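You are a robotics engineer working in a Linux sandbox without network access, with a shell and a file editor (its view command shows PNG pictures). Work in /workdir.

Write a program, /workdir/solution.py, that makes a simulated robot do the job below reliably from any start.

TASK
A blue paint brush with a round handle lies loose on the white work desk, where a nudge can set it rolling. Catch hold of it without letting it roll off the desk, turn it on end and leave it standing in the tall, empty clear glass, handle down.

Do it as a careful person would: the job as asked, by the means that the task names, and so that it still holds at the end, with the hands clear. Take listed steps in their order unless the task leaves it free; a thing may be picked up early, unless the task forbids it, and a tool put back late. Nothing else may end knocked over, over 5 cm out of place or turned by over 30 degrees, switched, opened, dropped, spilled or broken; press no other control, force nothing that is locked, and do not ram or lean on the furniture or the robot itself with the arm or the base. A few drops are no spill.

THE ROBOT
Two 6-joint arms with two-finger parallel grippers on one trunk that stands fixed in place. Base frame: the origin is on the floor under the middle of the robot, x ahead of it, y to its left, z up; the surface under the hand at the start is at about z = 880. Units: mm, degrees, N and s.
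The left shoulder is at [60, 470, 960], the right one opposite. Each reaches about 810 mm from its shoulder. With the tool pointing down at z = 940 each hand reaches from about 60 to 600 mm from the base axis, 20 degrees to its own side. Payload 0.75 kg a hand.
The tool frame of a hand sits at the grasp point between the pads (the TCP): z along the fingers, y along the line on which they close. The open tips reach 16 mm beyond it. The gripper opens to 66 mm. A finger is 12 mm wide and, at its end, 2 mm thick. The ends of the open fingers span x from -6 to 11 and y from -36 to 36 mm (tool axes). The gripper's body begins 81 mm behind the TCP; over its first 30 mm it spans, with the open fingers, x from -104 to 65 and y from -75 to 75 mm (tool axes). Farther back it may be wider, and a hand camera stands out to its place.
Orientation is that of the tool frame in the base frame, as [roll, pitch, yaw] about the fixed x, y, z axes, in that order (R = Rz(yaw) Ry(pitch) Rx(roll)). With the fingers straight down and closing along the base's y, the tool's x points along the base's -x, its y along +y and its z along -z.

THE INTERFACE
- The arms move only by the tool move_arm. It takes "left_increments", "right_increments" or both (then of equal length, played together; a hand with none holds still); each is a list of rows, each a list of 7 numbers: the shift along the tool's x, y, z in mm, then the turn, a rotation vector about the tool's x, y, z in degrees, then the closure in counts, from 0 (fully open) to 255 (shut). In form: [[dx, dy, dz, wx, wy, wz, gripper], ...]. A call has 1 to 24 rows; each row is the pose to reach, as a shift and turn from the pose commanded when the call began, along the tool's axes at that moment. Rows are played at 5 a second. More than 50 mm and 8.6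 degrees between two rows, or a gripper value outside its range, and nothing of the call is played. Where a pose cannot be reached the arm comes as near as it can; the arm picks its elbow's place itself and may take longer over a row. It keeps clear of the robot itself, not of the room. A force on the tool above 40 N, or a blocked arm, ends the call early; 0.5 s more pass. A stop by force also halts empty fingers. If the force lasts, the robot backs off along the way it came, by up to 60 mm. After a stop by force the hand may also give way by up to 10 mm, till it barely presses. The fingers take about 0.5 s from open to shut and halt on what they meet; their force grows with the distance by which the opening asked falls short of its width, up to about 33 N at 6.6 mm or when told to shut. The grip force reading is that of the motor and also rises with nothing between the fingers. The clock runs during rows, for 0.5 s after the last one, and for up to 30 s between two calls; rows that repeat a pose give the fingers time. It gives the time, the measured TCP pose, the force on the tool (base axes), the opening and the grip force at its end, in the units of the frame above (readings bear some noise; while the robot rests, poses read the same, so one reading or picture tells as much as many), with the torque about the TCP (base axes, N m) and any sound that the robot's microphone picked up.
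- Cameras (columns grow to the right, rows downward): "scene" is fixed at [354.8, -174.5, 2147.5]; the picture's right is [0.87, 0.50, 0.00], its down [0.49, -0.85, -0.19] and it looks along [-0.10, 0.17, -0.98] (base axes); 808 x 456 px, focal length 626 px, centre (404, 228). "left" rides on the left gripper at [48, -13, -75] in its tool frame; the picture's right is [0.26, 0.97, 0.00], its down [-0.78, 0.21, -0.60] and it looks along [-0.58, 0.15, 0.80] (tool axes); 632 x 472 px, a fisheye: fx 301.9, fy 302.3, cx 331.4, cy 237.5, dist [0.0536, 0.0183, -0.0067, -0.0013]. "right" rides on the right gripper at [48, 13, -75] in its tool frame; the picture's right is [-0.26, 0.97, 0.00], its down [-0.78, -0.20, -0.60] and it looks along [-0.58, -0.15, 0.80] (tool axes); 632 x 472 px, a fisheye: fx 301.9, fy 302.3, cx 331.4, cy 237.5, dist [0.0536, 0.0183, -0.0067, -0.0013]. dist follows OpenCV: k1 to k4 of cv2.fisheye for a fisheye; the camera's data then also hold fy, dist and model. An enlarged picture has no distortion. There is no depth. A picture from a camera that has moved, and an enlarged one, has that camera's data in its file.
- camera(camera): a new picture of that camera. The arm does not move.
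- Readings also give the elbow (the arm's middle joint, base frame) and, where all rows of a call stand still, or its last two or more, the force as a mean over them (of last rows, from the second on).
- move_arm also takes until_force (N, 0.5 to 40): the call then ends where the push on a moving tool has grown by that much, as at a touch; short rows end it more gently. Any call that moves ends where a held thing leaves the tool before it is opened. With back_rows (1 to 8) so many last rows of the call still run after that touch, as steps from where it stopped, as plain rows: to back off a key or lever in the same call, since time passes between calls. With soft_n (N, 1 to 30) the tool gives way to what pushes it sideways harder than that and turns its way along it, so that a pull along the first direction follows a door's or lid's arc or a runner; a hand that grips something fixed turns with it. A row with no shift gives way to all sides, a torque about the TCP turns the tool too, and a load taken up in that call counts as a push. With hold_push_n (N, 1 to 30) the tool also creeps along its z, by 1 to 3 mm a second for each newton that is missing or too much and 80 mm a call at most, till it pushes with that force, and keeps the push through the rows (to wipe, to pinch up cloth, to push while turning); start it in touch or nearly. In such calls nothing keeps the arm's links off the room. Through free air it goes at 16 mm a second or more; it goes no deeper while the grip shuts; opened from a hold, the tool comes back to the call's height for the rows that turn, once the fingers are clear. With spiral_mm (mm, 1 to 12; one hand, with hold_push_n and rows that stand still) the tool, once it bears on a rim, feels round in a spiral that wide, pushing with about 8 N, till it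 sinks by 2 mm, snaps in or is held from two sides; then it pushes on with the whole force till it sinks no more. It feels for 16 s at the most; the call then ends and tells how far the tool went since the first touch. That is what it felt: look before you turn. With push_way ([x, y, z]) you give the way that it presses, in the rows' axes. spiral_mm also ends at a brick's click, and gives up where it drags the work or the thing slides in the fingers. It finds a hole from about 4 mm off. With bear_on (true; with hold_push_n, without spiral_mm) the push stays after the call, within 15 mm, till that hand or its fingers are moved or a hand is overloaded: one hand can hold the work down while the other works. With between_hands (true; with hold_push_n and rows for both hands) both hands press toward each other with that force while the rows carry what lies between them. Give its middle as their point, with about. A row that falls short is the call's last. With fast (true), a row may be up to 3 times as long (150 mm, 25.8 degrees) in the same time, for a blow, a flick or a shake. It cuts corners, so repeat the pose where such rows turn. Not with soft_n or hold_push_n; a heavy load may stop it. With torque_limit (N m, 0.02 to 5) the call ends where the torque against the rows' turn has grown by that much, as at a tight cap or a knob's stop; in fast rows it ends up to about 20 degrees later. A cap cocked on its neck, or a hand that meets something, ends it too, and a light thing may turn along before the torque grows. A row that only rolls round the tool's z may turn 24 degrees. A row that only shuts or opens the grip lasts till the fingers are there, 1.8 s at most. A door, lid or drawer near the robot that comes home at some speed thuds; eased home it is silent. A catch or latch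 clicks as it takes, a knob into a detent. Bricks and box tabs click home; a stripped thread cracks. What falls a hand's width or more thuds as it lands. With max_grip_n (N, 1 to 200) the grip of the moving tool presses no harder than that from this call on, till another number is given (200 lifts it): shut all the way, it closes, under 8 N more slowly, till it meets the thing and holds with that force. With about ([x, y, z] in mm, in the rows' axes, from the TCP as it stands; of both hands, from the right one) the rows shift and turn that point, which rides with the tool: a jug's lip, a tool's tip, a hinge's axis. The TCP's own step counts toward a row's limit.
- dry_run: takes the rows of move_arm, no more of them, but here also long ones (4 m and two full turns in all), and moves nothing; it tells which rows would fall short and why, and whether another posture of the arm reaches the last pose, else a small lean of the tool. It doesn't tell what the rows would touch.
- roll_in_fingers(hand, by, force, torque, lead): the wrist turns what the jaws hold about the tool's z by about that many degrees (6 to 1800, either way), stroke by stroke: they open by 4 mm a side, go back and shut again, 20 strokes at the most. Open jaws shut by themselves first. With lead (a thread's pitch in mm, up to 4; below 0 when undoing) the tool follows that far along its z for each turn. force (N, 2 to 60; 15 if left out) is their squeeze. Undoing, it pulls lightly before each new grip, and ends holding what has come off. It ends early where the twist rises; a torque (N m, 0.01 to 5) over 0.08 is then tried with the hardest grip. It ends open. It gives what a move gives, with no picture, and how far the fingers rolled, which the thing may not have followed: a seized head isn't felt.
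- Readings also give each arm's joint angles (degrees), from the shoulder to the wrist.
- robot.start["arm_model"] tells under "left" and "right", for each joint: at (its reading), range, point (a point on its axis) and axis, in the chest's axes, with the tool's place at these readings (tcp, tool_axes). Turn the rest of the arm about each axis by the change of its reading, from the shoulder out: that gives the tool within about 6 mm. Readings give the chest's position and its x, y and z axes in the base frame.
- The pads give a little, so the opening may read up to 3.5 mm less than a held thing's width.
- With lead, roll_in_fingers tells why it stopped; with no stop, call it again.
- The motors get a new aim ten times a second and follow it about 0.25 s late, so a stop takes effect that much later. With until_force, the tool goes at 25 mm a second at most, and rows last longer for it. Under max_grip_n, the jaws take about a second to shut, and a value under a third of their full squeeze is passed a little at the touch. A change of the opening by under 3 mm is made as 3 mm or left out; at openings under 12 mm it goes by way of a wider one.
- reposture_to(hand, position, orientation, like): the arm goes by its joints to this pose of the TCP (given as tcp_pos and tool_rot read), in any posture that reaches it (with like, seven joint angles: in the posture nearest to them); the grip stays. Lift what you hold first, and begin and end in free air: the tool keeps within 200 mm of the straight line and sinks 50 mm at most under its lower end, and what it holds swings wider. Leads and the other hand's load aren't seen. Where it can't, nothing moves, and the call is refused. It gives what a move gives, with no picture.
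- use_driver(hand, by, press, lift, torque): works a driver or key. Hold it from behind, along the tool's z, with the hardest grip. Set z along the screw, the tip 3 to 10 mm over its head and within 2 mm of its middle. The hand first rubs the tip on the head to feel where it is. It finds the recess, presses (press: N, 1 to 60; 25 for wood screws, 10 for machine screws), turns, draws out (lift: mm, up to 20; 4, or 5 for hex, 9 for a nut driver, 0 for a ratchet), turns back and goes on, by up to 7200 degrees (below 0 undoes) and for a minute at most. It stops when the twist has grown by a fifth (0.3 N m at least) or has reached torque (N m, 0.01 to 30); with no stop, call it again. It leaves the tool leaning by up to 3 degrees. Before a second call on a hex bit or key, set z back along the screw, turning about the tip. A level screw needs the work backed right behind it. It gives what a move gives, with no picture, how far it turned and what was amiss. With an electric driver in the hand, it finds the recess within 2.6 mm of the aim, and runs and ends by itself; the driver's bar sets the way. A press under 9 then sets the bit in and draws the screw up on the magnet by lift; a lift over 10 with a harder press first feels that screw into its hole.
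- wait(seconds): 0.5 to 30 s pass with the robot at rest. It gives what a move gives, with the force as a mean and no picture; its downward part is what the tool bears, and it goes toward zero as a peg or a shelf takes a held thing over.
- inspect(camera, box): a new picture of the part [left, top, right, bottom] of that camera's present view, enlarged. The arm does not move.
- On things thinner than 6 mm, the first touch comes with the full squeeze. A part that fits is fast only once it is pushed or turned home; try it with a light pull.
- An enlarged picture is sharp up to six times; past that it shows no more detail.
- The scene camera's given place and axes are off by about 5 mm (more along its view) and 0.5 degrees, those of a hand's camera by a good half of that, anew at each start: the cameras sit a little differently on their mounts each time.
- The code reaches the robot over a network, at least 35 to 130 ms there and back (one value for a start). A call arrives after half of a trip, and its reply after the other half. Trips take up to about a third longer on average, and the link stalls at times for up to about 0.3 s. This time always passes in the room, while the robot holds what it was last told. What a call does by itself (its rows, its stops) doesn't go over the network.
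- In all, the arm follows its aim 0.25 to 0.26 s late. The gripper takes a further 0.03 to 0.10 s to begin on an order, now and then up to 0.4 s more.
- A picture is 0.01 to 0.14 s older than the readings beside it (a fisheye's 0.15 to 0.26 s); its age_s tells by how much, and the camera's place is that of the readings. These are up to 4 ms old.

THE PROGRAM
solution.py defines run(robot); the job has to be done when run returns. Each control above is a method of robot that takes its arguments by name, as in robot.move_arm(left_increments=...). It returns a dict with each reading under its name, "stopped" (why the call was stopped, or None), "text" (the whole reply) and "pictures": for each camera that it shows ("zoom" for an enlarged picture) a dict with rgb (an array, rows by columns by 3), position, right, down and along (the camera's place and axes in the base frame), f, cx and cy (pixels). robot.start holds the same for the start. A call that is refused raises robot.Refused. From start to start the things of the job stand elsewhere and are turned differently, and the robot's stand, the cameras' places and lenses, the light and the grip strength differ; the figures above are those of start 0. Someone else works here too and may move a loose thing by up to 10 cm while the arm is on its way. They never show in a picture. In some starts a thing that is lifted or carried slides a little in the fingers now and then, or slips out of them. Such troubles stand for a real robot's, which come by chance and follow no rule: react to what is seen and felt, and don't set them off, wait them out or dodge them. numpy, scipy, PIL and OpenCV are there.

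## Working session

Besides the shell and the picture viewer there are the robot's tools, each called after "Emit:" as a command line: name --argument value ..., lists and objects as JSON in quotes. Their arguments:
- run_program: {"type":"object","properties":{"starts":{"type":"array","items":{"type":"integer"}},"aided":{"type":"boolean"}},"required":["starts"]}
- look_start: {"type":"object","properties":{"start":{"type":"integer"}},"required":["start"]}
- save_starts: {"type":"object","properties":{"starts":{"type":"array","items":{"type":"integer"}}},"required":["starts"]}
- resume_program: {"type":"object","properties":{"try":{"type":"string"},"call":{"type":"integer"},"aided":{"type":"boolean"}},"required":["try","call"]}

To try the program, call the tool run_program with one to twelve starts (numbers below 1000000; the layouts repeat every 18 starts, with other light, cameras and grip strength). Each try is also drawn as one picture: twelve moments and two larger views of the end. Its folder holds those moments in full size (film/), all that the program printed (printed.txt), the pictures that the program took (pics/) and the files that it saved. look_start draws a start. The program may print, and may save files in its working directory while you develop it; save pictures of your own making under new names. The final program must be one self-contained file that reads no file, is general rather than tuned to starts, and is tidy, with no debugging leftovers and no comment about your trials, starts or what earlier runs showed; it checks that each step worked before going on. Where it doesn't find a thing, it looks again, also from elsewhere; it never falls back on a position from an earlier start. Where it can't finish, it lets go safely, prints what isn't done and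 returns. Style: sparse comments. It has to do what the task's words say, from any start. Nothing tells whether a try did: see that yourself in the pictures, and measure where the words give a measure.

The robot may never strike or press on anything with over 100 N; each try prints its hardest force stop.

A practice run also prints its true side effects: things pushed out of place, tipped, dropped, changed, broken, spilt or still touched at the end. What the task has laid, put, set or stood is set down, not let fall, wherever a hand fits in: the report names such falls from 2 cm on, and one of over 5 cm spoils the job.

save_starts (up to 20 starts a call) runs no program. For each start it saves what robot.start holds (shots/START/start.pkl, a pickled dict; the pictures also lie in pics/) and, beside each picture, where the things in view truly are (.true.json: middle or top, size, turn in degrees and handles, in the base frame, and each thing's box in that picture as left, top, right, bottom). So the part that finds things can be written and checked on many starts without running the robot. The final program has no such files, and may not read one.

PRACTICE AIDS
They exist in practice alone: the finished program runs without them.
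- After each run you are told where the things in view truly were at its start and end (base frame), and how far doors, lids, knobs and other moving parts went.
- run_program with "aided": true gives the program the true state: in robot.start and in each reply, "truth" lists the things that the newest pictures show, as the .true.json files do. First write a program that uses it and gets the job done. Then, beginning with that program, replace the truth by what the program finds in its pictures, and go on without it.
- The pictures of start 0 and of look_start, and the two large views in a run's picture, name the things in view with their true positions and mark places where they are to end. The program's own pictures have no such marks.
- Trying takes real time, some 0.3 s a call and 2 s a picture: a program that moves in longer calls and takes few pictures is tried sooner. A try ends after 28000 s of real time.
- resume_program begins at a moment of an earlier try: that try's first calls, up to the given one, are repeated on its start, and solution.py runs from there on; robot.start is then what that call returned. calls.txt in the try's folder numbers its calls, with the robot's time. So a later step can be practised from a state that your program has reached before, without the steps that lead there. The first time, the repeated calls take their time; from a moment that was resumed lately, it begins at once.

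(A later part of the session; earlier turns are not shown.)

Emit:
run_program --starts '[50013,50020,50027,50034,50041,50048,50055,50062,50069,50076,50083,50090]'

```text
start 50013: the program ran to its end; ended at 100 s after 67 calls; force stops 0; side effects: none; picture: runs/024_start50013/film.png
truly, at the start (base frame, mm): art brush middle [425.0, 352.0, 885.0], turned -124.0 degrees; jar of brushes top [496.0, -73.0, 894.0], turned -79.0 degrees; tall glass middle [496.0, -73.0, 955.0], turned -79.0 degrees; focal bead middle [550.0, 350.0, 891.0], turned -90.0 degrees; focal bead middle [550.0, 280.0, 891.0], turned -90.0 degrees; focal bead middle [570.0, 315.0, 891.0], turned -90.0 degrees; wet resin bezel pendant middle [570.0, 450.0, 882.0], turned -70.0 degrees; jewelry pliers middle [643.0, 267.0, 888.0], turned -70.0 degrees; cured resin bezel pendant middle [550.0, 515.0, 882.0], turned -105.0 degrees; picked heart charm middle [582.0, -50.0, 887.0], turned -84.0 degrees; picked star charm middle [610.0, -50.0, 887.0], turned -90.0 degrees; cream sorting dish middle [610.0, -50.0, 891.0], turned -90.0 degrees; badge kit middle [583.0, -220.0, 883.0], turned -90.0 degrees; pink pick dish middle [620.0, 110.0, 891.0], turned -90.0 degrees; picked bear charm middle [638.0, -50.0, 887.0], turned -90.0 degrees; badge kit middle [581.0, -285.0, 883.0], turned -90.0 degrees
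truly, at the end (base frame, mm): art brush middle [492.0, -54.0, 1005.0], turned 96.0 degrees; jar of brushes top [496.0, -73.0, 894.0], turned -79.0 degrees; ordered wristlet middle [570.0, -533.0, 1021.0], turned 0.0 degrees; focal bead middle [550.0, 350.0, 891.0], turned -90.0 degrees; order stand middle [570.0, -480.0, 985.0], turned -90.0 degrees; badge kit middle [573.0, -350.0, 883.0], turned -90.0 degrees; cured resin bezel pendant middle [550.0, 515.0, 882.0], turned -105.0 degrees; focal bead middle [550.0, 280.0, 891.0], turned -90.0 degrees; wet resin bezel pendant middle [570.0, 450.0, 882.0], turned -70.0 degrees; focal bead middle [570.0, 315.0, 891.0], turned -90.0 degrees; badge kit middle [581.0, -285.0, 883.0], turned -90.0 degrees; badge kit middle [583.0, -220.0, 883.0], turned -90.0 degrees; green finished dish middle [575.0, 620.0, 891.0], turned -90.0 degrees; tall glass middle [496.0, -73.0, 955.0], turned -79.0 degrees
truly, parts that move: resin curing lamp tray slides from 0 (shut) to 115 (open) mm: 0 at the start, 0 to 0 on the way, 0 at the end; badge press lever turns from 0 (shut) to 55 (open) degrees: -0 at the start, -0 to -0 on the way, -0 at the end; badge press ram slides from 0 (shut) to 48 (open) mm: -0 at the start, -0 to -0 on the way, -0 at the end; letter stamping press lever turns from 0 (shut) to 55 (open) degrees: -0 at the start, -0 to -0 on the way, -0 at the end; bead scale tare button slides from 0 (shut) to 2 (open) mm: -0 at the start, -0 to -0 on the way, -0 at the end; label maker power switch turns from 0 (shut) to 36 (open) degrees: -0 at the start, -0 to -0 on the way, -0 at the end; label maker print button slides from 0 (shut) to 3 (open) mm: -0 at the start, -0 to -0 on the way, -0 at the end
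Taking a fresh look: the brush has moved.
The brush stands in the glass, handle down.

start 50020: the program ran to its end; ended at 141 s after 91 calls; force stops 0; side effects: none; picture: runs/024_start50020/film.png
truly, at the start (base frame, mm): art brush middle [326.0, 189.0, 885.0], turned -175.0 degrees; jar of brushes top [261.0, 86.0, 894.0], turned 171.0 degrees; ordered wristlet middle [520.0, -533.0, 1021.0], turned 0.0 degrees; order stand middle [520.0, -480.0, 985.0], turned -90.0 degrees; badge kit middle [523.0, -350.0, 883.0], turned -90.0 degrees; letter stamping press letter dial middle [666.0, -475.0, 1007.0], turned to 0.0 degrees (shut 0.0, open 300.0); badge kit middle [531.0, -285.0, 883.0], turned -90.0 degrees; badge kit middle [533.0, -220.0, 883.0], turned -90.0 degrees; tall glass middle [261.0, 86.0, 955.0], turned 171.0 degrees; badge press lever middle [699.0, -337.0, 1128.0], turned to -0.0 degrees (shut 0.0, open 55.0); badge press ram middle [710.0, -305.0, 992.0], slid to -0.0 (shut 0.0, open 48.0); focal bead middle [500.0, 280.0, 891.0], turned -90.0 degrees; focal bead middle [500.0, 350.0, 891.0], turned -90.0 degrees; letter stamping press middle [735.0, -475.0, 961.0], turned -90.0 degrees; focal bead middle [520.0, 315.0, 891.0], turned -90.0 degrees; wet resin bezel pendant middle [520.0, 450.0, 882.0], turned -70.0 degrees
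truly, at the end (base frame, mm): art brush middle [275.0, 100.0, 1005.0], turned 31.0 degrees; jar of brushes top [261.0, 86.0, 894.0], turned 171.0 degrees; ordered wristlet middle [520.0, -533.0, 1021.0], turned 0.0 degrees; order stand middle [520.0, -480.0, 985.0], turned -90.0 degrees; focal bead middle [500.0, 350.0, 891.0], turned -90.0 degrees; badge kit middle [523.0, -350.0, 883.0], turned -90.0 degrees; cured resin bezel pendant middle [500.0, 515.0, 882.0], turned -105.0 degrees; wet resin bezel pendant middle [520.0, 450.0, 882.0], turned -70.0 degrees; focal bead middle [500.0, 280.0, 891.0], turned -90.0 degrees; focal bead middle [520.0, 315.0, 891.0], turned -90.0 degrees; badge kit middle [531.0, -285.0, 883.0], turned -90.0 degrees; tall glass middle [261.0, 86.0, 955.0], turned 171.0 degrees; badge kit middle [533.0, -220.0, 883.0], turned -90.0 degrees; letter stamping press letter dial middle [666.0, -475.0, 1007.0], turned to 0.0 degrees (shut 0.0, open 300.0); green finished dish middle [525.0, 620.0, 891.0], turned -90.0 degrees; badge press lever middle [699.0, -337.0, 1128.0], turned to -0.0 degrees (shut 0.0, open 55.0)
truly, parts that move: letter stamping press letter dial turns from 0 (shut) to 300 (open) degrees: 0 at the start, 0 to 0 on the way, 0 at the end; badge press lever turns from 0 (shut) to 55 (open) degrees: -0 at the start, -0 to -0 on the way, -0 at the end; badge press ram slides from 0 (shut) to 48 (open) mm: -0 at the start, -0 to -0 on the way, -0 at the end
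The brush stands in the glass, handle down.

start 50027: the program ran to its end; ended at 104 s after 63 calls; force stops 0; side effects: none; picture: runs/024_start50027/film.png
truly, at the start (base frame, mm): art brush middle [368.0, 122.0, 885.0], turned -154.0 degrees; jar of brushes top [235.0, -175.0, 894.0], turned 159.0 degrees; tall glass middle [235.0, -175.0, 955.0], turned 159.0 degrees; focal bead middle [500.0, 130.0, 891.0], turned -90.0 degrees; picked heart charm middle [532.0, -200.0, 887.0], turned -84.0 degrees; focal bead middle [500.0, 200.0, 891.0], turned -90.0 degrees; focal bead middle [520.0, 165.0, 891.0], turned -90.0 degrees; picked star charm middle [560.0, -200.0, 887.0], turned -90.0 degrees; cream sorting dish middle [560.0, -200.0, 891.0], turned -90.0 degrees; picked bear charm middle [588.0, -200.0, 887.0], turned -90.0 degrees; badge kit middle [533.0, -370.0, 883.0], turned -90.0 degrees; pink pick dish middle [570.0, -40.0, 891.0], turned -90.0 degrees; jewelry pliers middle [593.0, 116.0, 888.0], turned -70.0 degrees; wet resin bezel pendant middle [520.0, 300.0, 882.0], turned -70.0 degrees; badge kit middle [531.0, -435.0, 883.0], turned -90.0 degrees; felt buffing block middle [635.0, -300.0, 897.0], turned -85.0 degrees
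truly, at the end (base frame, mm): art brush middle [252.0, -165.0, 1005.0], turned 19.0 degrees; jar of brushes top [235.0, -175.0, 894.0], turned 159.0 degrees; tall glass middle [235.0, -175.0, 955.0], turned 159.0 degrees; badge kit middle [531.0, -435.0, 883.0], turned -90.0 degrees; badge kit middle [533.0, -370.0, 883.0], turned -90.0 degrees; badge kit middle [523.0, -500.0, 883.0], turned -90.0 degrees; wet resin bezel pendant middle [520.0, 300.0, 882.0], turned -70.0 degrees; ordered wristlet middle [520.0, -683.0, 1021.0], turned 0.0 degrees; focal bead middle [500.0, 200.0, 891.0], turned -90.0 degrees; order stand middle [520.0, -630.0, 985.0], turned -90.0 degrees; picked heart charm middle [532.0, -200.0, 887.0], turned -84.0 degrees; focal bead middle [520.0, 165.0, 891.0], turned -90.0 degrees; picked star charm middle [560.0, -200.0, 887.0], turned -90.0 degrees; badge press lever middle [699.0, -487.0, 1128.0], turned to -0.0 degrees (shut 0.0, open 55.0); cream sorting dish middle [560.0, -200.0, 891.0], turned -90.0 degrees; focal bead middle [500.0, 130.0, 891.0], turned -90.0 degrees
truly, parts that move: badge press lever turns from 0 (shut) to 55 (open) degrees: -0 at the start, -0 to -0 on the way, -0 at the end
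The brush stands in the glass, handle down.

start 50034: the program ran to its end; ended at 87 s after 63 calls; force stops 0; side effects: none; picture: runs/024_start50034/film.png
truly, at the start (base frame, mm): art brush middle [392.0, 155.0, 885.0], turned 33.0 degrees; jar of brushes top [446.0, -144.0, 894.0], turned -8.0 degrees; tall glass middle [446.0, -144.0, 955.0], turned -8.0 degrees; focal bead middle [550.0, 230.0, 891.0], turned -90.0 degrees; focal bead middle [550.0, 300.0, 891.0], turned -90.0 degrees; focal bead middle [570.0, 265.0, 891.0], turned -90.0 degrees; pink pick dish middle [620.0, 60.0, 891.0], turned -90.0 degrees; picked heart charm middle [582.0, -100.0, 887.0], turned -84.0 degrees; jewelry pliers middle [643.0, 216.0, 888.0], turned -70.0 degrees; picked star charm middle [610.0, -100.0, 887.0], turned -90.0 degrees; cream sorting dish middle [610.0, -100.0, 891.0], turned -90.0 degrees; wet resin bezel pendant middle [570.0, 400.0, 882.0], turned -70.0 degrees; badge kit middle [583.0, -270.0, 883.0], turned -90.0 degrees; picked bear charm middle [638.0, -100.0, 887.0], turned -90.0 degrees; cured resin bezel pendant middle [550.0, 465.0, 882.0], turned -105.0 degrees; badge kit middle [581.0, -335.0, 883.0], turned -90.0 degrees
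truly, at the end (base frame, mm): art brush middle [438.0, -126.0, 1005.0], turned 114.0 degrees; jar of brushes top [446.0, -144.0, 894.0], turned -8.0 degrees; cured resin bezel pendant middle [550.0, 465.0, 882.0], turned -105.0 degrees; tall glass middle [446.0, -144.0, 955.0], turned -8.0 degrees; focal bead middle [550.0, 300.0, 891.0], turned -90.0 degrees; wet resin bezel pendant middle [570.0, 400.0, 882.0], turned -70.0 degrees; badge kit middle [573.0, -400.0, 883.0], turned -90.0 degrees; order stand middle [570.0, -530.0, 985.0], turned -90.0 degrees; badge kit middle [581.0, -335.0, 883.0], turned -90.0 degrees; focal bead middle [570.0, 265.0, 891.0], turned -90.0 degrees; focal bead middle [550.0, 230.0, 891.0], turned -90.0 degrees; green finished dish middle [575.0, 570.0, 891.0], turned -90.0 degrees; badge kit middle [583.0, -270.0, 883.0], turned -90.0 degrees
truly, parts that move: badge press lever turns from 0 (shut) to 55 (open) degrees: -0 at the start, -0 to -0 on the way, -0 at the end; badge press ram slides from 0 (shut) to 48 (open) mm: -0 at the start, -0 to -0 on the way, -0 at the end; bead scale tare button slides from 0 (shut) to 2 (open) mm: -0 at the start, -0 to -0 on the way, -0 at the end; label maker power switch turns from 0 (shut) to 36 (open) degrees: -0 at the start, -0 to -0 on the way, -0 at the end; label maker print button slides from 0 (shut) to 3 (open) mm: -0 at the start, -0 to -0 on the way, -0 at the end
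The brush stands in the glass, handle down.

start 50041: the program ran to its end; ended at 92 s after 60 calls; force stops 0; side effects: none; picture: runs/024_start50041/film.png
truly, at the start (base frame, mm): art brush middle [381.0, 196.0, 885.0], turned -47.0 degrees; jar of brushes top [322.0, 36.0, 894.0], turned 6.0 degrees; tall glass middle [322.0, 36.0, 955.0], turned 6.0 degrees; cured resin bezel pendant middle [500.0, 415.0, 882.0], turned -105.0 degrees; wet resin bezel pendant middle [520.0, 350.0, 882.0], turned -70.0 degrees; focal bead middle [500.0, 250.0, 891.0], turned -90.0 degrees; green finished dish middle [525.0, 520.0, 891.0], turned -90.0 degrees; focal bead middle [520.0, 215.0, 891.0], turned -90.0 degrees; focal bead middle [500.0, 180.0, 891.0], turned -90.0 degrees; picked heart charm middle [532.0, -150.0, 887.0], turned -84.0 degrees; picked star charm middle [560.0, -150.0, 887.0], turned -90.0 degrees; cream sorting dish middle [560.0, -150.0, 891.0], turned -90.0 degrees; jewelry pliers middle [593.0, 167.0, 888.0], turned -70.0 degrees; pink pick dish middle [570.0, 10.0, 891.0], turned -90.0 degrees; picked bear charm middle [588.0, -150.0, 887.0], turned -90.0 degrees; eyelet press lever middle [689.0, 563.0, 1125.0], turned to -0.0 degrees (shut 0.0, open 55.0)
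truly, at the end (base frame, mm): art brush middle [338.0, 47.0, 1005.0], turned 21.0 degrees; jar of brushes top [322.0, 36.0, 894.0], turned 6.0 degrees; cured resin bezel pendant middle [500.0, 415.0, 882.0], turned -105.0 degrees; ordered wristlet middle [520.0, -633.0, 1021.0], turned 0.0 degrees; badge kit middle [523.0, -450.0, 883.0], turned -90.0 degrees; wet resin bezel pendant middle [520.0, 350.0, 882.0], turned -70.0 degrees; badge kit middle [531.0, -385.0, 883.0], turned -90.0 degrees; focal bead middle [500.0, 250.0, 891.0], turned -90.0 degrees; green finished dish middle [525.0, 520.0, 891.0], turned -90.0 degrees; badge kit middle [533.0, -320.0, 883.0], turned -90.0 degrees; order stand middle [520.0, -580.0, 985.0], turned -90.0 degrees; focal bead middle [520.0, 215.0, 891.0], turned -90.0 degrees; focal bead middle [500.0, 180.0, 891.0], turned -90.0 degrees; badge press lever middle [699.0, -437.0, 1128.0], turned to -0.0 degrees (shut 0.0, open 55.0); tall glass middle [322.0, 36.0, 955.0], turned 6.0 degrees; letter stamping press letter dial middle [666.0, -575.0, 1007.0], turned to 0.0 degrees (shut 0.0, open 300.0)
truly, parts that move: eyelet press lever turns from 0 (shut) to 55 (open) degrees: -0 at the start, -0 to -0 on the way, -0 at the end; badge press lever turns from 0 (shut) to 55 (open) degrees: -0 at the start, -0 to -0 on the way, -0 at the end; letter stamping press letter dial turns from 0 (shut) to 300 (open) degrees: 0 at the start, 0 to 0 on the way, 0 at the end
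The brush stands in the glass, handle down.

start 50048: the program ran to its end; ended at 92 s after 64 calls; force stops 0; side effects: none; picture: runs/024_start50048/film.png
truly, at the start (base frame, mm): art brush middle [395.0, 162.0, 885.0], turned -131.0 degrees; jar of brushes top [349.0, -216.0, 894.0], turned 25.0 degrees; tall glass middle [349.0, -216.0, 955.0], turned 25.0 degrees; focal bead middle [500.0, 180.0, 891.0], turned -90.0 degrees; picked heart charm middle [532.0, -150.0, 887.0], turned -84.0 degrees; focal bead middle [520.0, 215.0, 891.0], turned -90.0 degrees; focal bead middle [500.0, 250.0, 891.0], turned -90.0 degrees; pink pick dish middle [570.0, 10.0, 891.0], turned -90.0 degrees; picked star charm middle [560.0, -150.0, 887.0], turned -90.0 degrees; cream sorting dish middle [560.0, -150.0, 891.0], turned -90.0 degrees; jewelry pliers middle [593.0, 167.0, 888.0], turned -70.0 degrees; picked bear charm middle [588.0, -150.0, 887.0], turned -90.0 degrees; badge kit middle [533.0, -320.0, 883.0], turned -90.0 degrees; badge kit middle [531.0, -385.0, 883.0], turned -90.0 degrees; wet resin bezel pendant middle [520.0, 350.0, 882.0], turned -70.0 degrees; felt buffing block middle [635.0, -250.0, 897.0], turned -85.0 degrees
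truly, at the end (base frame, mm): art brush middle [345.0, -197.0, 1004.0], turned 92.0 degrees; jar of brushes top [349.0, -216.0, 894.0], turned 26.0 degrees; tall glass middle [349.0, -216.0, 955.0], turned 26.0 degrees; cured resin bezel pendant middle [500.0, 415.0, 882.0], turned -105.0 degrees; ordered wristlet middle [520.0, -633.0, 1021.0], turned 0.0 degrees; badge kit middle [523.0, -450.0, 883.0], turned -90.0 degrees; wet resin bezel pendant middle [520.0, 350.0, 882.0], turned -70.0 degrees; badge kit middle [531.0, -385.0, 883.0], turned -90.0 degrees; green finished dish middle [525.0, 520.0, 891.0], turned -90.0 degrees; focal bead middle [500.0, 250.0, 891.0], turned -90.0 degrees; badge kit middle [533.0, -320.0, 883.0], turned -90.0 degrees; order stand middle [520.0, -580.0, 985.0], turned -90.0 degrees; focal bead middle [520.0, 215.0, 891.0], turned -90.0 degrees; focal bead middle [500.0, 180.0, 891.0], turned -90.0 degrees; badge press lever middle [699.0, -437.0, 1128.0], turned to -0.0 degrees (shut 0.0, open 55.0); eyelet press lever middle [689.0, 563.0, 1125.0], turned to -0.0 degrees (shut 0.0, open 55.0)
truly, parts that move: badge press lever turns from 0 (shut) to 55 (open) degrees: -0 at the start, -0 to -0 on the way, -0 at the end; letter stamping press letter dial turns from 0 (shut) to 300 (open) degrees: 0 at the start, 0 to 0 on the way, 0 at the end; badge press ram slides from 0 (shut) to 48 (open) mm: -0 at the start, -0 to -0 on the way, -0 at the end; bead scale tare button slides from 0 (shut) to 2 (open) mm: -0 at the start, -0 to -0 on the way, -0 at the end; eyelet press lever turns from 0 (shut) to 55 (open) degrees: -0 at the start, -0 to -0 on the way, -0 at the end
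The brush stands in the glass, handle down.

start 50055: the program ran to its end; ended at 96 s after 65 calls; force stops 0; side effects: none; picture: runs/024_start50055/film.png
truly, at the start (base frame, mm): art brush middle [364.0, 153.0, 885.0], turned -57.0 degrees; jar of brushes top [288.0, -192.0, 894.0], turned -125.0 degrees; tall glass middle [288.0, -192.0, 955.0], turned -125.0 degrees; picked heart charm middle [532.0, -150.0, 887.0], turned -84.0 degrees; focal bead middle [500.0, 180.0, 891.0], turned -90.0 degrees; picked star charm middle [560.0, -150.0, 887.0], turned -90.0 degrees; cream sorting dish middle [560.0, -150.0, 891.0], turned -90.0 degrees; focal bead middle [520.0, 215.0, 891.0], turned -90.0 degrees; badge kit middle [533.0, -320.0, 883.0], turned -90.0 degrees; focal bead middle [500.0, 250.0, 891.0], turned -90.0 degrees; picked bear charm middle [588.0, -150.0, 887.0], turned -90.0 degrees; pink pick dish middle [570.0, 10.0, 891.0], turned -90.0 degrees; badge kit middle [531.0, -385.0, 883.0], turned -90.0 degrees; jewelry pliers middle [593.0, 167.0, 888.0], turned -70.0 degrees; felt buffing block middle [635.0, -250.0, 897.0], turned -85.0 degrees; badge kit middle [523.0, -450.0, 883.0], turned -90.0 degrees
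truly, at the end (base frame, mm): art brush middle [271.0, -200.0, 1005.0], turned -150.0 degrees; jar of brushes top [288.0, -192.0, 894.0], turned -125.0 degrees; tall glass middle [288.0, -192.0, 955.0], turned -125.0 degrees; ordered wristlet middle [520.0, -633.0, 1021.0], turned 0.0 degrees; badge kit middle [523.0, -450.0, 883.0], turned -90.0 degrees; badge kit middle [531.0, -385.0, 883.0], turned -90.0 degrees; badge kit middle [533.0, -320.0, 883.0], turned -90.0 degrees; focal bead middle [500.0, 250.0, 891.0], turned -90.0 degrees; order stand middle [520.0, -580.0, 985.0], turned -90.0 degrees; focal bead middle [520.0, 215.0, 891.0], turned -90.0 degrees; focal bead middle [500.0, 180.0, 891.0], turned -90.0 degrees; badge press lever middle [699.0, -437.0, 1128.0], turned to -0.0 degrees (shut 0.0, open 55.0); letter stamping press letter dial middle [666.0, -575.0, 1007.0], turned to 0.0 degrees (shut 0.0, open 300.0); picked heart charm middle [532.0, -150.0, 887.0], turned -84.0 degrees; badge press ram middle [710.0, -405.0, 992.0], slid to -0.0 (shut 0.0, open 48.0)
truly, parts that move: badge press lever turns from 0 (shut) to 55 (open) degrees: -0 at the start, -0 to -0 on the way, -0 at the end; bead scale tare button slides from 0 (shut) to 2 (open) mm: -0 at the start, -0 to -0 on the way, -0 at the end; badge press ram slides from 0 (shut) to 48 (open) mm: -0 at the start, -0 to -0 on the way, -0 at the end; letter stamping press letter dial turns from 0 (shut) to 300 (open) degrees: 0 at the start, 0 to 0 on the way, 0 at the end
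The brush stands in the glass, handle down.

start 50062: the program ran to its end; ended at 96 s after 65 calls; force stops 0; side effects: none; picture: runs/024_start50062/film.png
truly, at the start (base frame, mm): art brush middle [384.0, 141.0, 885.0], turned 146.0 degrees; jar of brushes top [407.0, -89.0, 894.0], turned -20.0 degrees; tall glass middle [407.0, -89.0, 955.0], turned -20.0 degrees; picked heart charm middle [532.0, -50.0, 887.0], turned -84.0 degrees; picked star charm middle [560.0, -50.0, 887.0], turned -90.0 degrees; cream sorting dish middle [560.0, -50.0, 891.0], turned -90.0 degrees; badge kit middle [533.0, -220.0, 883.0], turned -90.0 degrees; focal bead middle [500.0, 280.0, 891.0], turned -90.0 degrees; picked bear charm middle [588.0, -50.0, 887.0], turned -90.0 degrees; badge kit middle [531.0, -285.0, 883.0], turned -90.0 degrees; pink pick dish middle [570.0, 110.0, 891.0], turned -90.0 degrees; focal bead middle [520.0, 315.0, 891.0], turned -90.0 degrees; focal bead middle [500.0, 350.0, 891.0], turned -90.0 degrees; felt buffing block middle [635.0, -150.0, 897.0], turned -85.0 degrees; badge kit middle [523.0, -350.0, 883.0], turned -90.0 degrees; jewelry pliers middle [593.0, 266.0, 888.0], turned -70.0 degrees
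truly, at the end (base frame, mm): art brush middle [396.0, -73.0, 1005.0], turned 126.0 degrees; jar of brushes top [407.0, -89.0, 894.0], turned -20.0 degrees; ordered wristlet middle [520.0, -533.0, 1021.0], turned 0.0 degrees; focal bead middle [500.0, 350.0, 891.0], turned -90.0 degrees; order stand middle [520.0, -480.0, 985.0], turned -90.0 degrees; cured resin bezel pendant middle [500.0, 515.0, 882.0], turned -105.0 degrees; wet resin bezel pendant middle [520.0, 450.0, 882.0], turned -70.0 degrees; focal bead middle [500.0, 280.0, 891.0], turned -90.0 degrees; badge kit middle [523.0, -350.0, 883.0], turned -90.0 degrees; focal bead middle [520.0, 315.0, 891.0], turned -90.0 degrees; badge kit middle [531.0, -285.0, 883.0], turned -90.0 degrees; tall glass middle [407.0, -89.0, 955.0], turned -20.0 degrees; badge kit middle [533.0, -220.0, 883.0], turned -90.0 degrees; letter stamping press letter dial middle [666.0, -475.0, 1007.0], turned to 0.0 degrees (shut 0.0, open 300.0); jewelry pliers middle [593.0, 266.0, 888.0], turned -70.0 degrees; badge press lever middle [699.0, -337.0, 1128.0], turned to -0.0 degrees (shut 0.0, open 55.0)
truly, parts that move: badge press lever turns from 0 (shut) to 55 (open) degrees: -0 at the start, -0 to -0 on the way, -0 at the end; letter stamping press lever turns from 0 (shut) to 55 (open) degrees: -0 at the start, -0 to -0 on the way, -0 at the end; bead scale tare button slides from 0 (shut) to 2 (open) mm: -0 at the start, -0 to -0 on the way, -0 at the end; badge press ram slides from 0 (shut) to 48 (open) mm: -0 at the start, -0 to -0 on the way, -0 at the end; label maker power switch turns from 0 (shut) to 36 (open) degrees: -0 at the start, -0 to -0 on the way, -0 at the end; letter stamping press letter dial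 turns from 0 (shut) to 300 (open) degrees: 0 at the start, 0 to 0 on the way, 0 at the end
The brush stands in the glass, handle down.

start 50069: the program ran to its end; ended at 97 s after 64 calls; force stops 0; side effects: none; picture: runs/024_start50069/film.png
truly, at the start (base frame, mm): art brush middle [313.0, 141.0, 885.0], turned -53.0 degrees; jar of brushes top [241.0, -45.0, 894.0], turned -116.0 degrees; tall glass middle [241.0, -45.0, 955.0], turned -116.0 degrees; focal bead middle [500.0, 180.0, 891.0], turned -90.0 degrees; focal bead middle [500.0, 250.0, 891.0], turned -90.0 degrees; focal bead middle [520.0, 215.0, 891.0], turned -90.0 degrees; picked heart charm middle [532.0, -150.0, 887.0], turned -84.0 degrees; jewelry pliers middle [593.0, 167.0, 888.0], turned -70.0 degrees; wet resin bezel pendant middle [520.0, 350.0, 882.0], turned -70.0 degrees; picked star charm middle [560.0, -150.0, 887.0], turned -90.0 degrees; cream sorting dish middle [560.0, -150.0, 891.0], turned -90.0 degrees; pink pick dish middle [570.0, 10.0, 891.0], turned -90.0 degrees; cured resin bezel pendant middle [500.0, 415.0, 882.0], turned -105.0 degrees; picked bear charm middle [588.0, -150.0, 887.0], turned -90.0 degrees; badge kit middle [533.0, -320.0, 883.0], turned -90.0 degrees; felt buffing block middle [635.0, -250.0, 897.0], turned -85.0 degrees
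truly, at the end (base frame, mm): art brush middle [224.0, -36.0, 1005.0], turned 161.0 degrees; jar of brushes top [241.0, -45.0, 894.0], turned -115.0 degrees; ordered wristlet middle [520.0, -633.0, 1021.0], turned 0.0 degrees; badge kit middle [523.0, -450.0, 883.0], turned -90.0 degrees; badge kit middle [531.0, -385.0, 883.0], turned -90.0 degrees; badge kit middle [533.0, -320.0, 883.0], turned -90.0 degrees; focal bead middle [500.0, 250.0, 891.0], turned -90.0 degrees; order stand middle [520.0, -580.0, 985.0], turned -90.0 degrees; focal bead middle [520.0, 215.0, 891.0], turned -90.0 degrees; focal bead middle [500.0, 180.0, 891.0], turned -90.0 degrees; tall glass middle [241.0, -45.0, 955.0], turned -115.0 degrees; badge press lever middle [699.0, -437.0, 1128.0], turned to -0.0 degrees (shut 0.0, open 55.0); picked heart charm middle [532.0, -150.0, 887.0], turned -84.0 degrees; letter stamping press letter dial middle [666.0, -575.0, 1007.0], turned to 0.0 degrees (shut 0.0, open 300.0)
truly, parts that move: badge press lever turns from 0 (shut) to 55 (open) degrees: -0 at the start, -0 to -0 on the way, -0 at the end; letter stamping press letter dial turns from 0 (shut) to 300 (open) degrees: 0 at the start, 0 to 0 on the way, 0 at the end
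The brush stands in the glass, handle down.

start 50076: the program ran to its end; ended at 90 s after 59 calls; force stops 0; side effects: none; picture: runs/024_start50076/film.png
truly, at the start (base frame, mm): art brush middle [359.0, 204.0, 885.0], turned 66.0 degrees; jar of brushes top [376.0, -155.0, 894.0], turned -113.0 degrees; tall glass middle [376.0, -155.0, 955.0], turned -113.0 degrees; picked heart charm middle [532.0, -100.0, 887.0], turned -84.0 degrees; picked star charm middle [560.0, -100.0, 887.0], turned -90.0 degrees; cream sorting dish middle [560.0, -100.0, 891.0], turned -90.0 degrees; focal bead middle [500.0, 230.0, 891.0], turned -90.0 degrees; picked bear charm middle [588.0, -100.0, 887.0], turned -90.0 degrees; focal bead middle [520.0, 265.0, 891.0], turned -90.0 degrees; focal bead middle [500.0, 300.0, 891.0], turned -90.0 degrees; pink pick dish middle [570.0, 60.0, 891.0], turned -90.0 degrees; jewelry pliers middle [593.0, 217.0, 888.0], turned -70.0 degrees; felt buffing block middle [635.0, -200.0, 897.0], turned -85.0 degrees; wet resin bezel pendant middle [520.0, 400.0, 882.0], turned -70.0 degrees; badge kit middle [523.0, -400.0, 883.0], turned -90.0 degrees
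truly, at the end (base frame, mm): art brush middle [388.0, -169.0, 1005.0], turned -54.0 degrees; jar of brushes top [376.0, -155.0, 894.0], turned -113.0 degrees; tall glass middle [376.0, -155.0, 955.0], turned -113.0 degrees; cured resin bezel pendant middle [500.0, 465.0, 882.0], turned -105.0 degrees; focal bead middle [500.0, 300.0, 891.0], turned -90.0 degrees; badge kit middle [523.0, -400.0, 883.0], turned -90.0 degrees; wet resin bezel pendant middle [520.0, 400.0, 882.0], turned -70.0 degrees; order stand middle [520.0, -530.0, 985.0], turned -90.0 degrees; badge kit middle [531.0, -335.0, 883.0], turned -90.0 degrees; focal bead middle [520.0, 265.0, 891.0], turned -90.0 degrees; focal bead middle [500.0, 230.0, 891.0], turned -90.0 degrees; green finished dish middle [525.0, 570.0, 891.0], turned -90.0 degrees; badge kit middle [533.0, -270.0, 883.0], turned -90.0 degrees; badge press lever middle [699.0, -387.0, 1128.0], turned to -0.0 degrees (shut 0.0, open 55.0); letter stamping press letter dial middle [666.0, -525.0, 1007.0], turned to 0.0 degrees (shut 0.0, open 300.0); jewelry pliers middle [593.0, 217.0, 888.0], turned -70.0 degrees
truly, parts that move: badge press lever turns from 0 (shut) to 55 (open) degrees: -0 at the start, -0 to -0 on the way, -0 at the end; badge press ram slides from 0 (shut) to 48 (open) mm: -0 at the start, -0 to -0 on the way, -0 at the end; bead scale tare button slides from 0 (shut) to 2 (open) mm: -0 at the start, -0 to -0 on the way, -0 at the end; label maker power switch turns from 0 (shut) to 36 (open) degrees: -0 at the start, -0 to -0 on the way, -0 at the end; label maker print button slides from 0 (shut) to 3 (open) mm: -0 at the start, -0 to -0 on the way, -0 at the end; letter stamping press letter dial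 turns from 0 (shut) to 300 (open) degrees: 0 at the start, 0 to 0 on the way, 0 at the end
The brush stands in the glass, handle down.

start 50083: the program ran to its end; ended at 112 s after 80 calls; force stops 0; side effects: none; picture: runs/024_start50083/film.png
truly, at the start (base frame, mm): art brush middle [399.0, 144.0, 885.0], turned -114.0 degrees; jar of brushes top [492.0, -22.0, 894.0], turned -159.0 degrees; tall glass middle [492.0, -22.0, 955.0], turned -159.0 degrees; focal bead middle [550.0, 230.0, 891.0], turned -90.0 degrees; focal bead middle [550.0, 300.0, 891.0], turned -90.0 degrees; focal bead middle [570.0, 265.0, 891.0], turned -90.0 degrees; jewelry pliers middle [643.0, 216.0, 888.0], turned -70.0 degrees; wet resin bezel pendant middle [570.0, 400.0, 882.0], turned -70.0 degrees; picked heart charm middle [582.0, -100.0, 887.0], turned -84.0 degrees; pink pick dish middle [620.0, 60.0, 891.0], turned -90.0 degrees; cured resin bezel pendant middle [550.0, 465.0, 882.0], turned -105.0 degrees; picked star charm middle [610.0, -100.0, 887.0], turned -90.0 degrees; cream sorting dish middle [610.0, -100.0, 891.0], turned -90.0 degrees; picked bear charm middle [638.0, -100.0, 887.0], turned -90.0 degrees; badge kit middle [583.0, -270.0, 883.0], turned -90.0 degrees; badge kit middle [581.0, -335.0, 883.0], turned -90.0 degrees
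truly, at the end (base frame, mm): art brush middle [480.0, -6.0, 1005.0], turned 119.0 degrees; jar of brushes top [492.0, -22.0, 894.0], turned -159.0 degrees; cured resin bezel pendant middle [550.0, 465.0, 882.0], turned -105.0 degrees; focal bead middle [550.0, 300.0, 891.0], turned -90.0 degrees; badge kit middle [573.0, -400.0, 883.0], turned -90.0 degrees; order stand middle [570.0, -530.0, 985.0], turned -90.0 degrees; wet resin bezel pendant middle [570.0, 400.0, 882.0], turned -70.0 degrees; badge kit middle [581.0, -335.0, 883.0], turned -90.0 degrees; focal bead middle [550.0, 230.0, 891.0], turned -90.0 degrees; focal bead middle [570.0, 265.0, 891.0], turned -90.0 degrees; badge kit middle [583.0, -270.0, 883.0], turned -90.0 degrees; green finished dish middle [575.0, 570.0, 891.0], turned -90.0 degrees
truly, parts that move: badge press lever turns from 0 (shut) to 55 (open) degrees: -0 at the start, -0 to -0 on the way, -0 at the end; bead scale tare button slides from 0 (shut) to 2 (open) mm: -0 at the start, -0 to -0 on the way, -0 at the end
Taking a fresh look: the brush has moved.
Taking a fresh look: the brush has shifted in the fingers.
The brush stands in the glass, handle down.

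start 50090: the program ran to its end; ended at 102 s after 72 calls; force stops 0; side effects: none; picture: runs/024_start50090/film.png
truly, at the start (base frame, mm): art brush middle [365.0, 341.0, 885.0], turned -115.0 degrees; jar of brushes top [320.0, 0.0, 894.0], turned -101.0 degrees; ordered wristlet middle [570.0, -533.0, 1021.0], turned 0.0 degrees; order stand middle [570.0, -480.0, 985.0], turned -90.0 degrees; badge kit middle [581.0, -285.0, 883.0], turned -90.0 degrees; letter stamping press letter dial middle [716.0, -475.0, 1007.0], turned to 0.0 degrees (shut 0.0, open 300.0); badge kit middle [583.0, -220.0, 883.0], turned -90.0 degrees; letter stamping press ram middle [760.0, -475.0, 1010.0], slid to -0.0 (shut 0.0, open 46.0); letter stamping press lever middle [749.0, -507.0, 1124.0], turned to -0.0 degrees (shut 0.0, open 55.0); badge press lever middle [749.0, -337.0, 1128.0], turned to -0.0 degrees (shut 0.0, open 55.0); badge press ram middle [760.0, -305.0, 992.0], slid to -0.0 (shut 0.0, open 48.0); focal bead middle [550.0, 350.0, 891.0], turned -90.0 degrees; letter stamping press middle [785.0, -475.0, 961.0], turned -90.0 degrees; focal bead middle [550.0, 280.0, 891.0], turned -90.0 degrees; focal bead middle [570.0, 315.0, 891.0], turned -90.0 degrees; wet resin bezel pendant middle [570.0, 450.0, 882.0], turned -70.0 degrees
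truly, at the end (base frame, mm): art brush middle [333.0, 14.0, 1005.0], turned 38.0 degrees; jar of brushes top [320.0, 0.0, 894.0], turned -101.0 degrees; ordered wristlet middle [570.0, -533.0, 1021.0], turned 0.0 degrees; focal bead middle [550.0, 350.0, 891.0], turned -90.0 degrees; order stand middle [570.0, -480.0, 985.0], turned -90.0 degrees; cured resin bezel pendant middle [550.0, 515.0, 882.0], turned -105.0 degrees; focal bead middle [550.0, 280.0, 891.0], turned -90.0 degrees; wet resin bezel pendant middle [570.0, 450.0, 882.0], turned -70.0 degrees; focal bead middle [570.0, 315.0, 891.0], turned -90.0 degrees; badge kit middle [573.0, -350.0, 883.0], turned -90.0 degrees; badge kit middle [581.0, -285.0, 883.0], turned -90.0 degrees; badge kit middle [583.0, -220.0, 883.0], turned -90.0 degrees; green finished dish middle [575.0, 620.0, 891.0], turned -90.0 degrees
truly, parts that move: letter stamping press letter dial turns from 0 (shut) to 300 (open) degrees: 0 at the start, 0 to 0 on the way, 0 at the end; letter stamping press ram slides from 0 (shut) to 46 (open) mm: -0 at the start, -0 to -0 on the way, -0 at the end; letter stamping press lever turns from 0 (shut) to 55 (open) degrees: -0 at the start, -0 to -0 on the way, -0 at the end; badge press lever turns from 0 (shut) to 55 (open) degrees: -0 at the start, -0 to -0 on the way, -0 at the end; badge press ram slides from 0 (shut) to 48 (open) mm: -0 at the start, -0 to -0 on the way, -0 at the end
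Taking a fresh look: the brush isn't under the hand.
The brush stands in the glass, handle down.
```

```bash
cd /workdir && cat > dev/endsheet.py <<'EOF'
import glob, os, sys
from PIL import Image, ImageDraw
dirs = sorted(glob.glob('runs/022_*')) + sorted(glob.glob('runs/023_*')) + sorted(glob.glob('runs/024_*'))
W, H = 256, 256
for n, chunk in enumerate([dirs[:15], dirs[15:]]):
    sheet = Image.new('RGB', (5 * W, 3 * H))
    for i, d in enumerate(chunk):
        f = sorted(glob.glob(d + '/pics/*_zoom.png'), key=lambda p: int(os.path.basename(p).split('_')[0]))[-1]
        im = Image.open(f).convert('RGB'); im.thumbnail((W, H))
        ImageDraw.Draw(im).text((3, 3), d.split('start')[1], fill=(255, 0, 0))
        sheet.paste(im, (i % 5 * W, i // 5 * H))
    sheet.save(f'dev/endsheet{n}.png')
print(len(dirs))
EOF
python3 dev/endsheet.py; for d in runs/02[234]_*; do cmp -s $d/solution.py solution.py || echo "differs $d"; done; grep -H "fresh\|Not done\|couldn't" runs/02[234]_*/printed.txt
```

```text
30
runs/022_start1014/printed.txt:Taking a fresh look: the brush isn't under the hand.
runs/023_start1017/printed.txt:Taking a fresh look: the brush isn't under the hand.
runs/023_start1017/printed.txt:Taking a fresh look: the brush slipped out of the fingers.
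runs/023_start1017/printed.txt:Taking a fresh look: the brush has shifted in the fingers.
runs/023_start1020/printed.txt:Taking a fresh look: the brush isn't under the hand.
runs/023_start1022/printed.txt:Taking a fresh look: the brush has moved.
runs/023_start1023/printed.txt:Taking a fresh look: the brush has moved.
runs/023_start1023/printed.txt:Taking a fresh look: the brush has shifted in the fingers.
runs/023_start1024/printed.txt:Taking a fresh look: the brush isn't under the hand.
runs/024_start50013/printed.txt:Taking a fresh look: the brush has moved.
runs/024_start50083/printed.txt:Taking a fresh look: the brush has moved.
runs/024_start50083/printed.txt:Taking a fresh look: the brush has shifted in the fingers.
runs/024_start50090/printed.txt:Taking a fresh look: the brush isn't under the hand.
```

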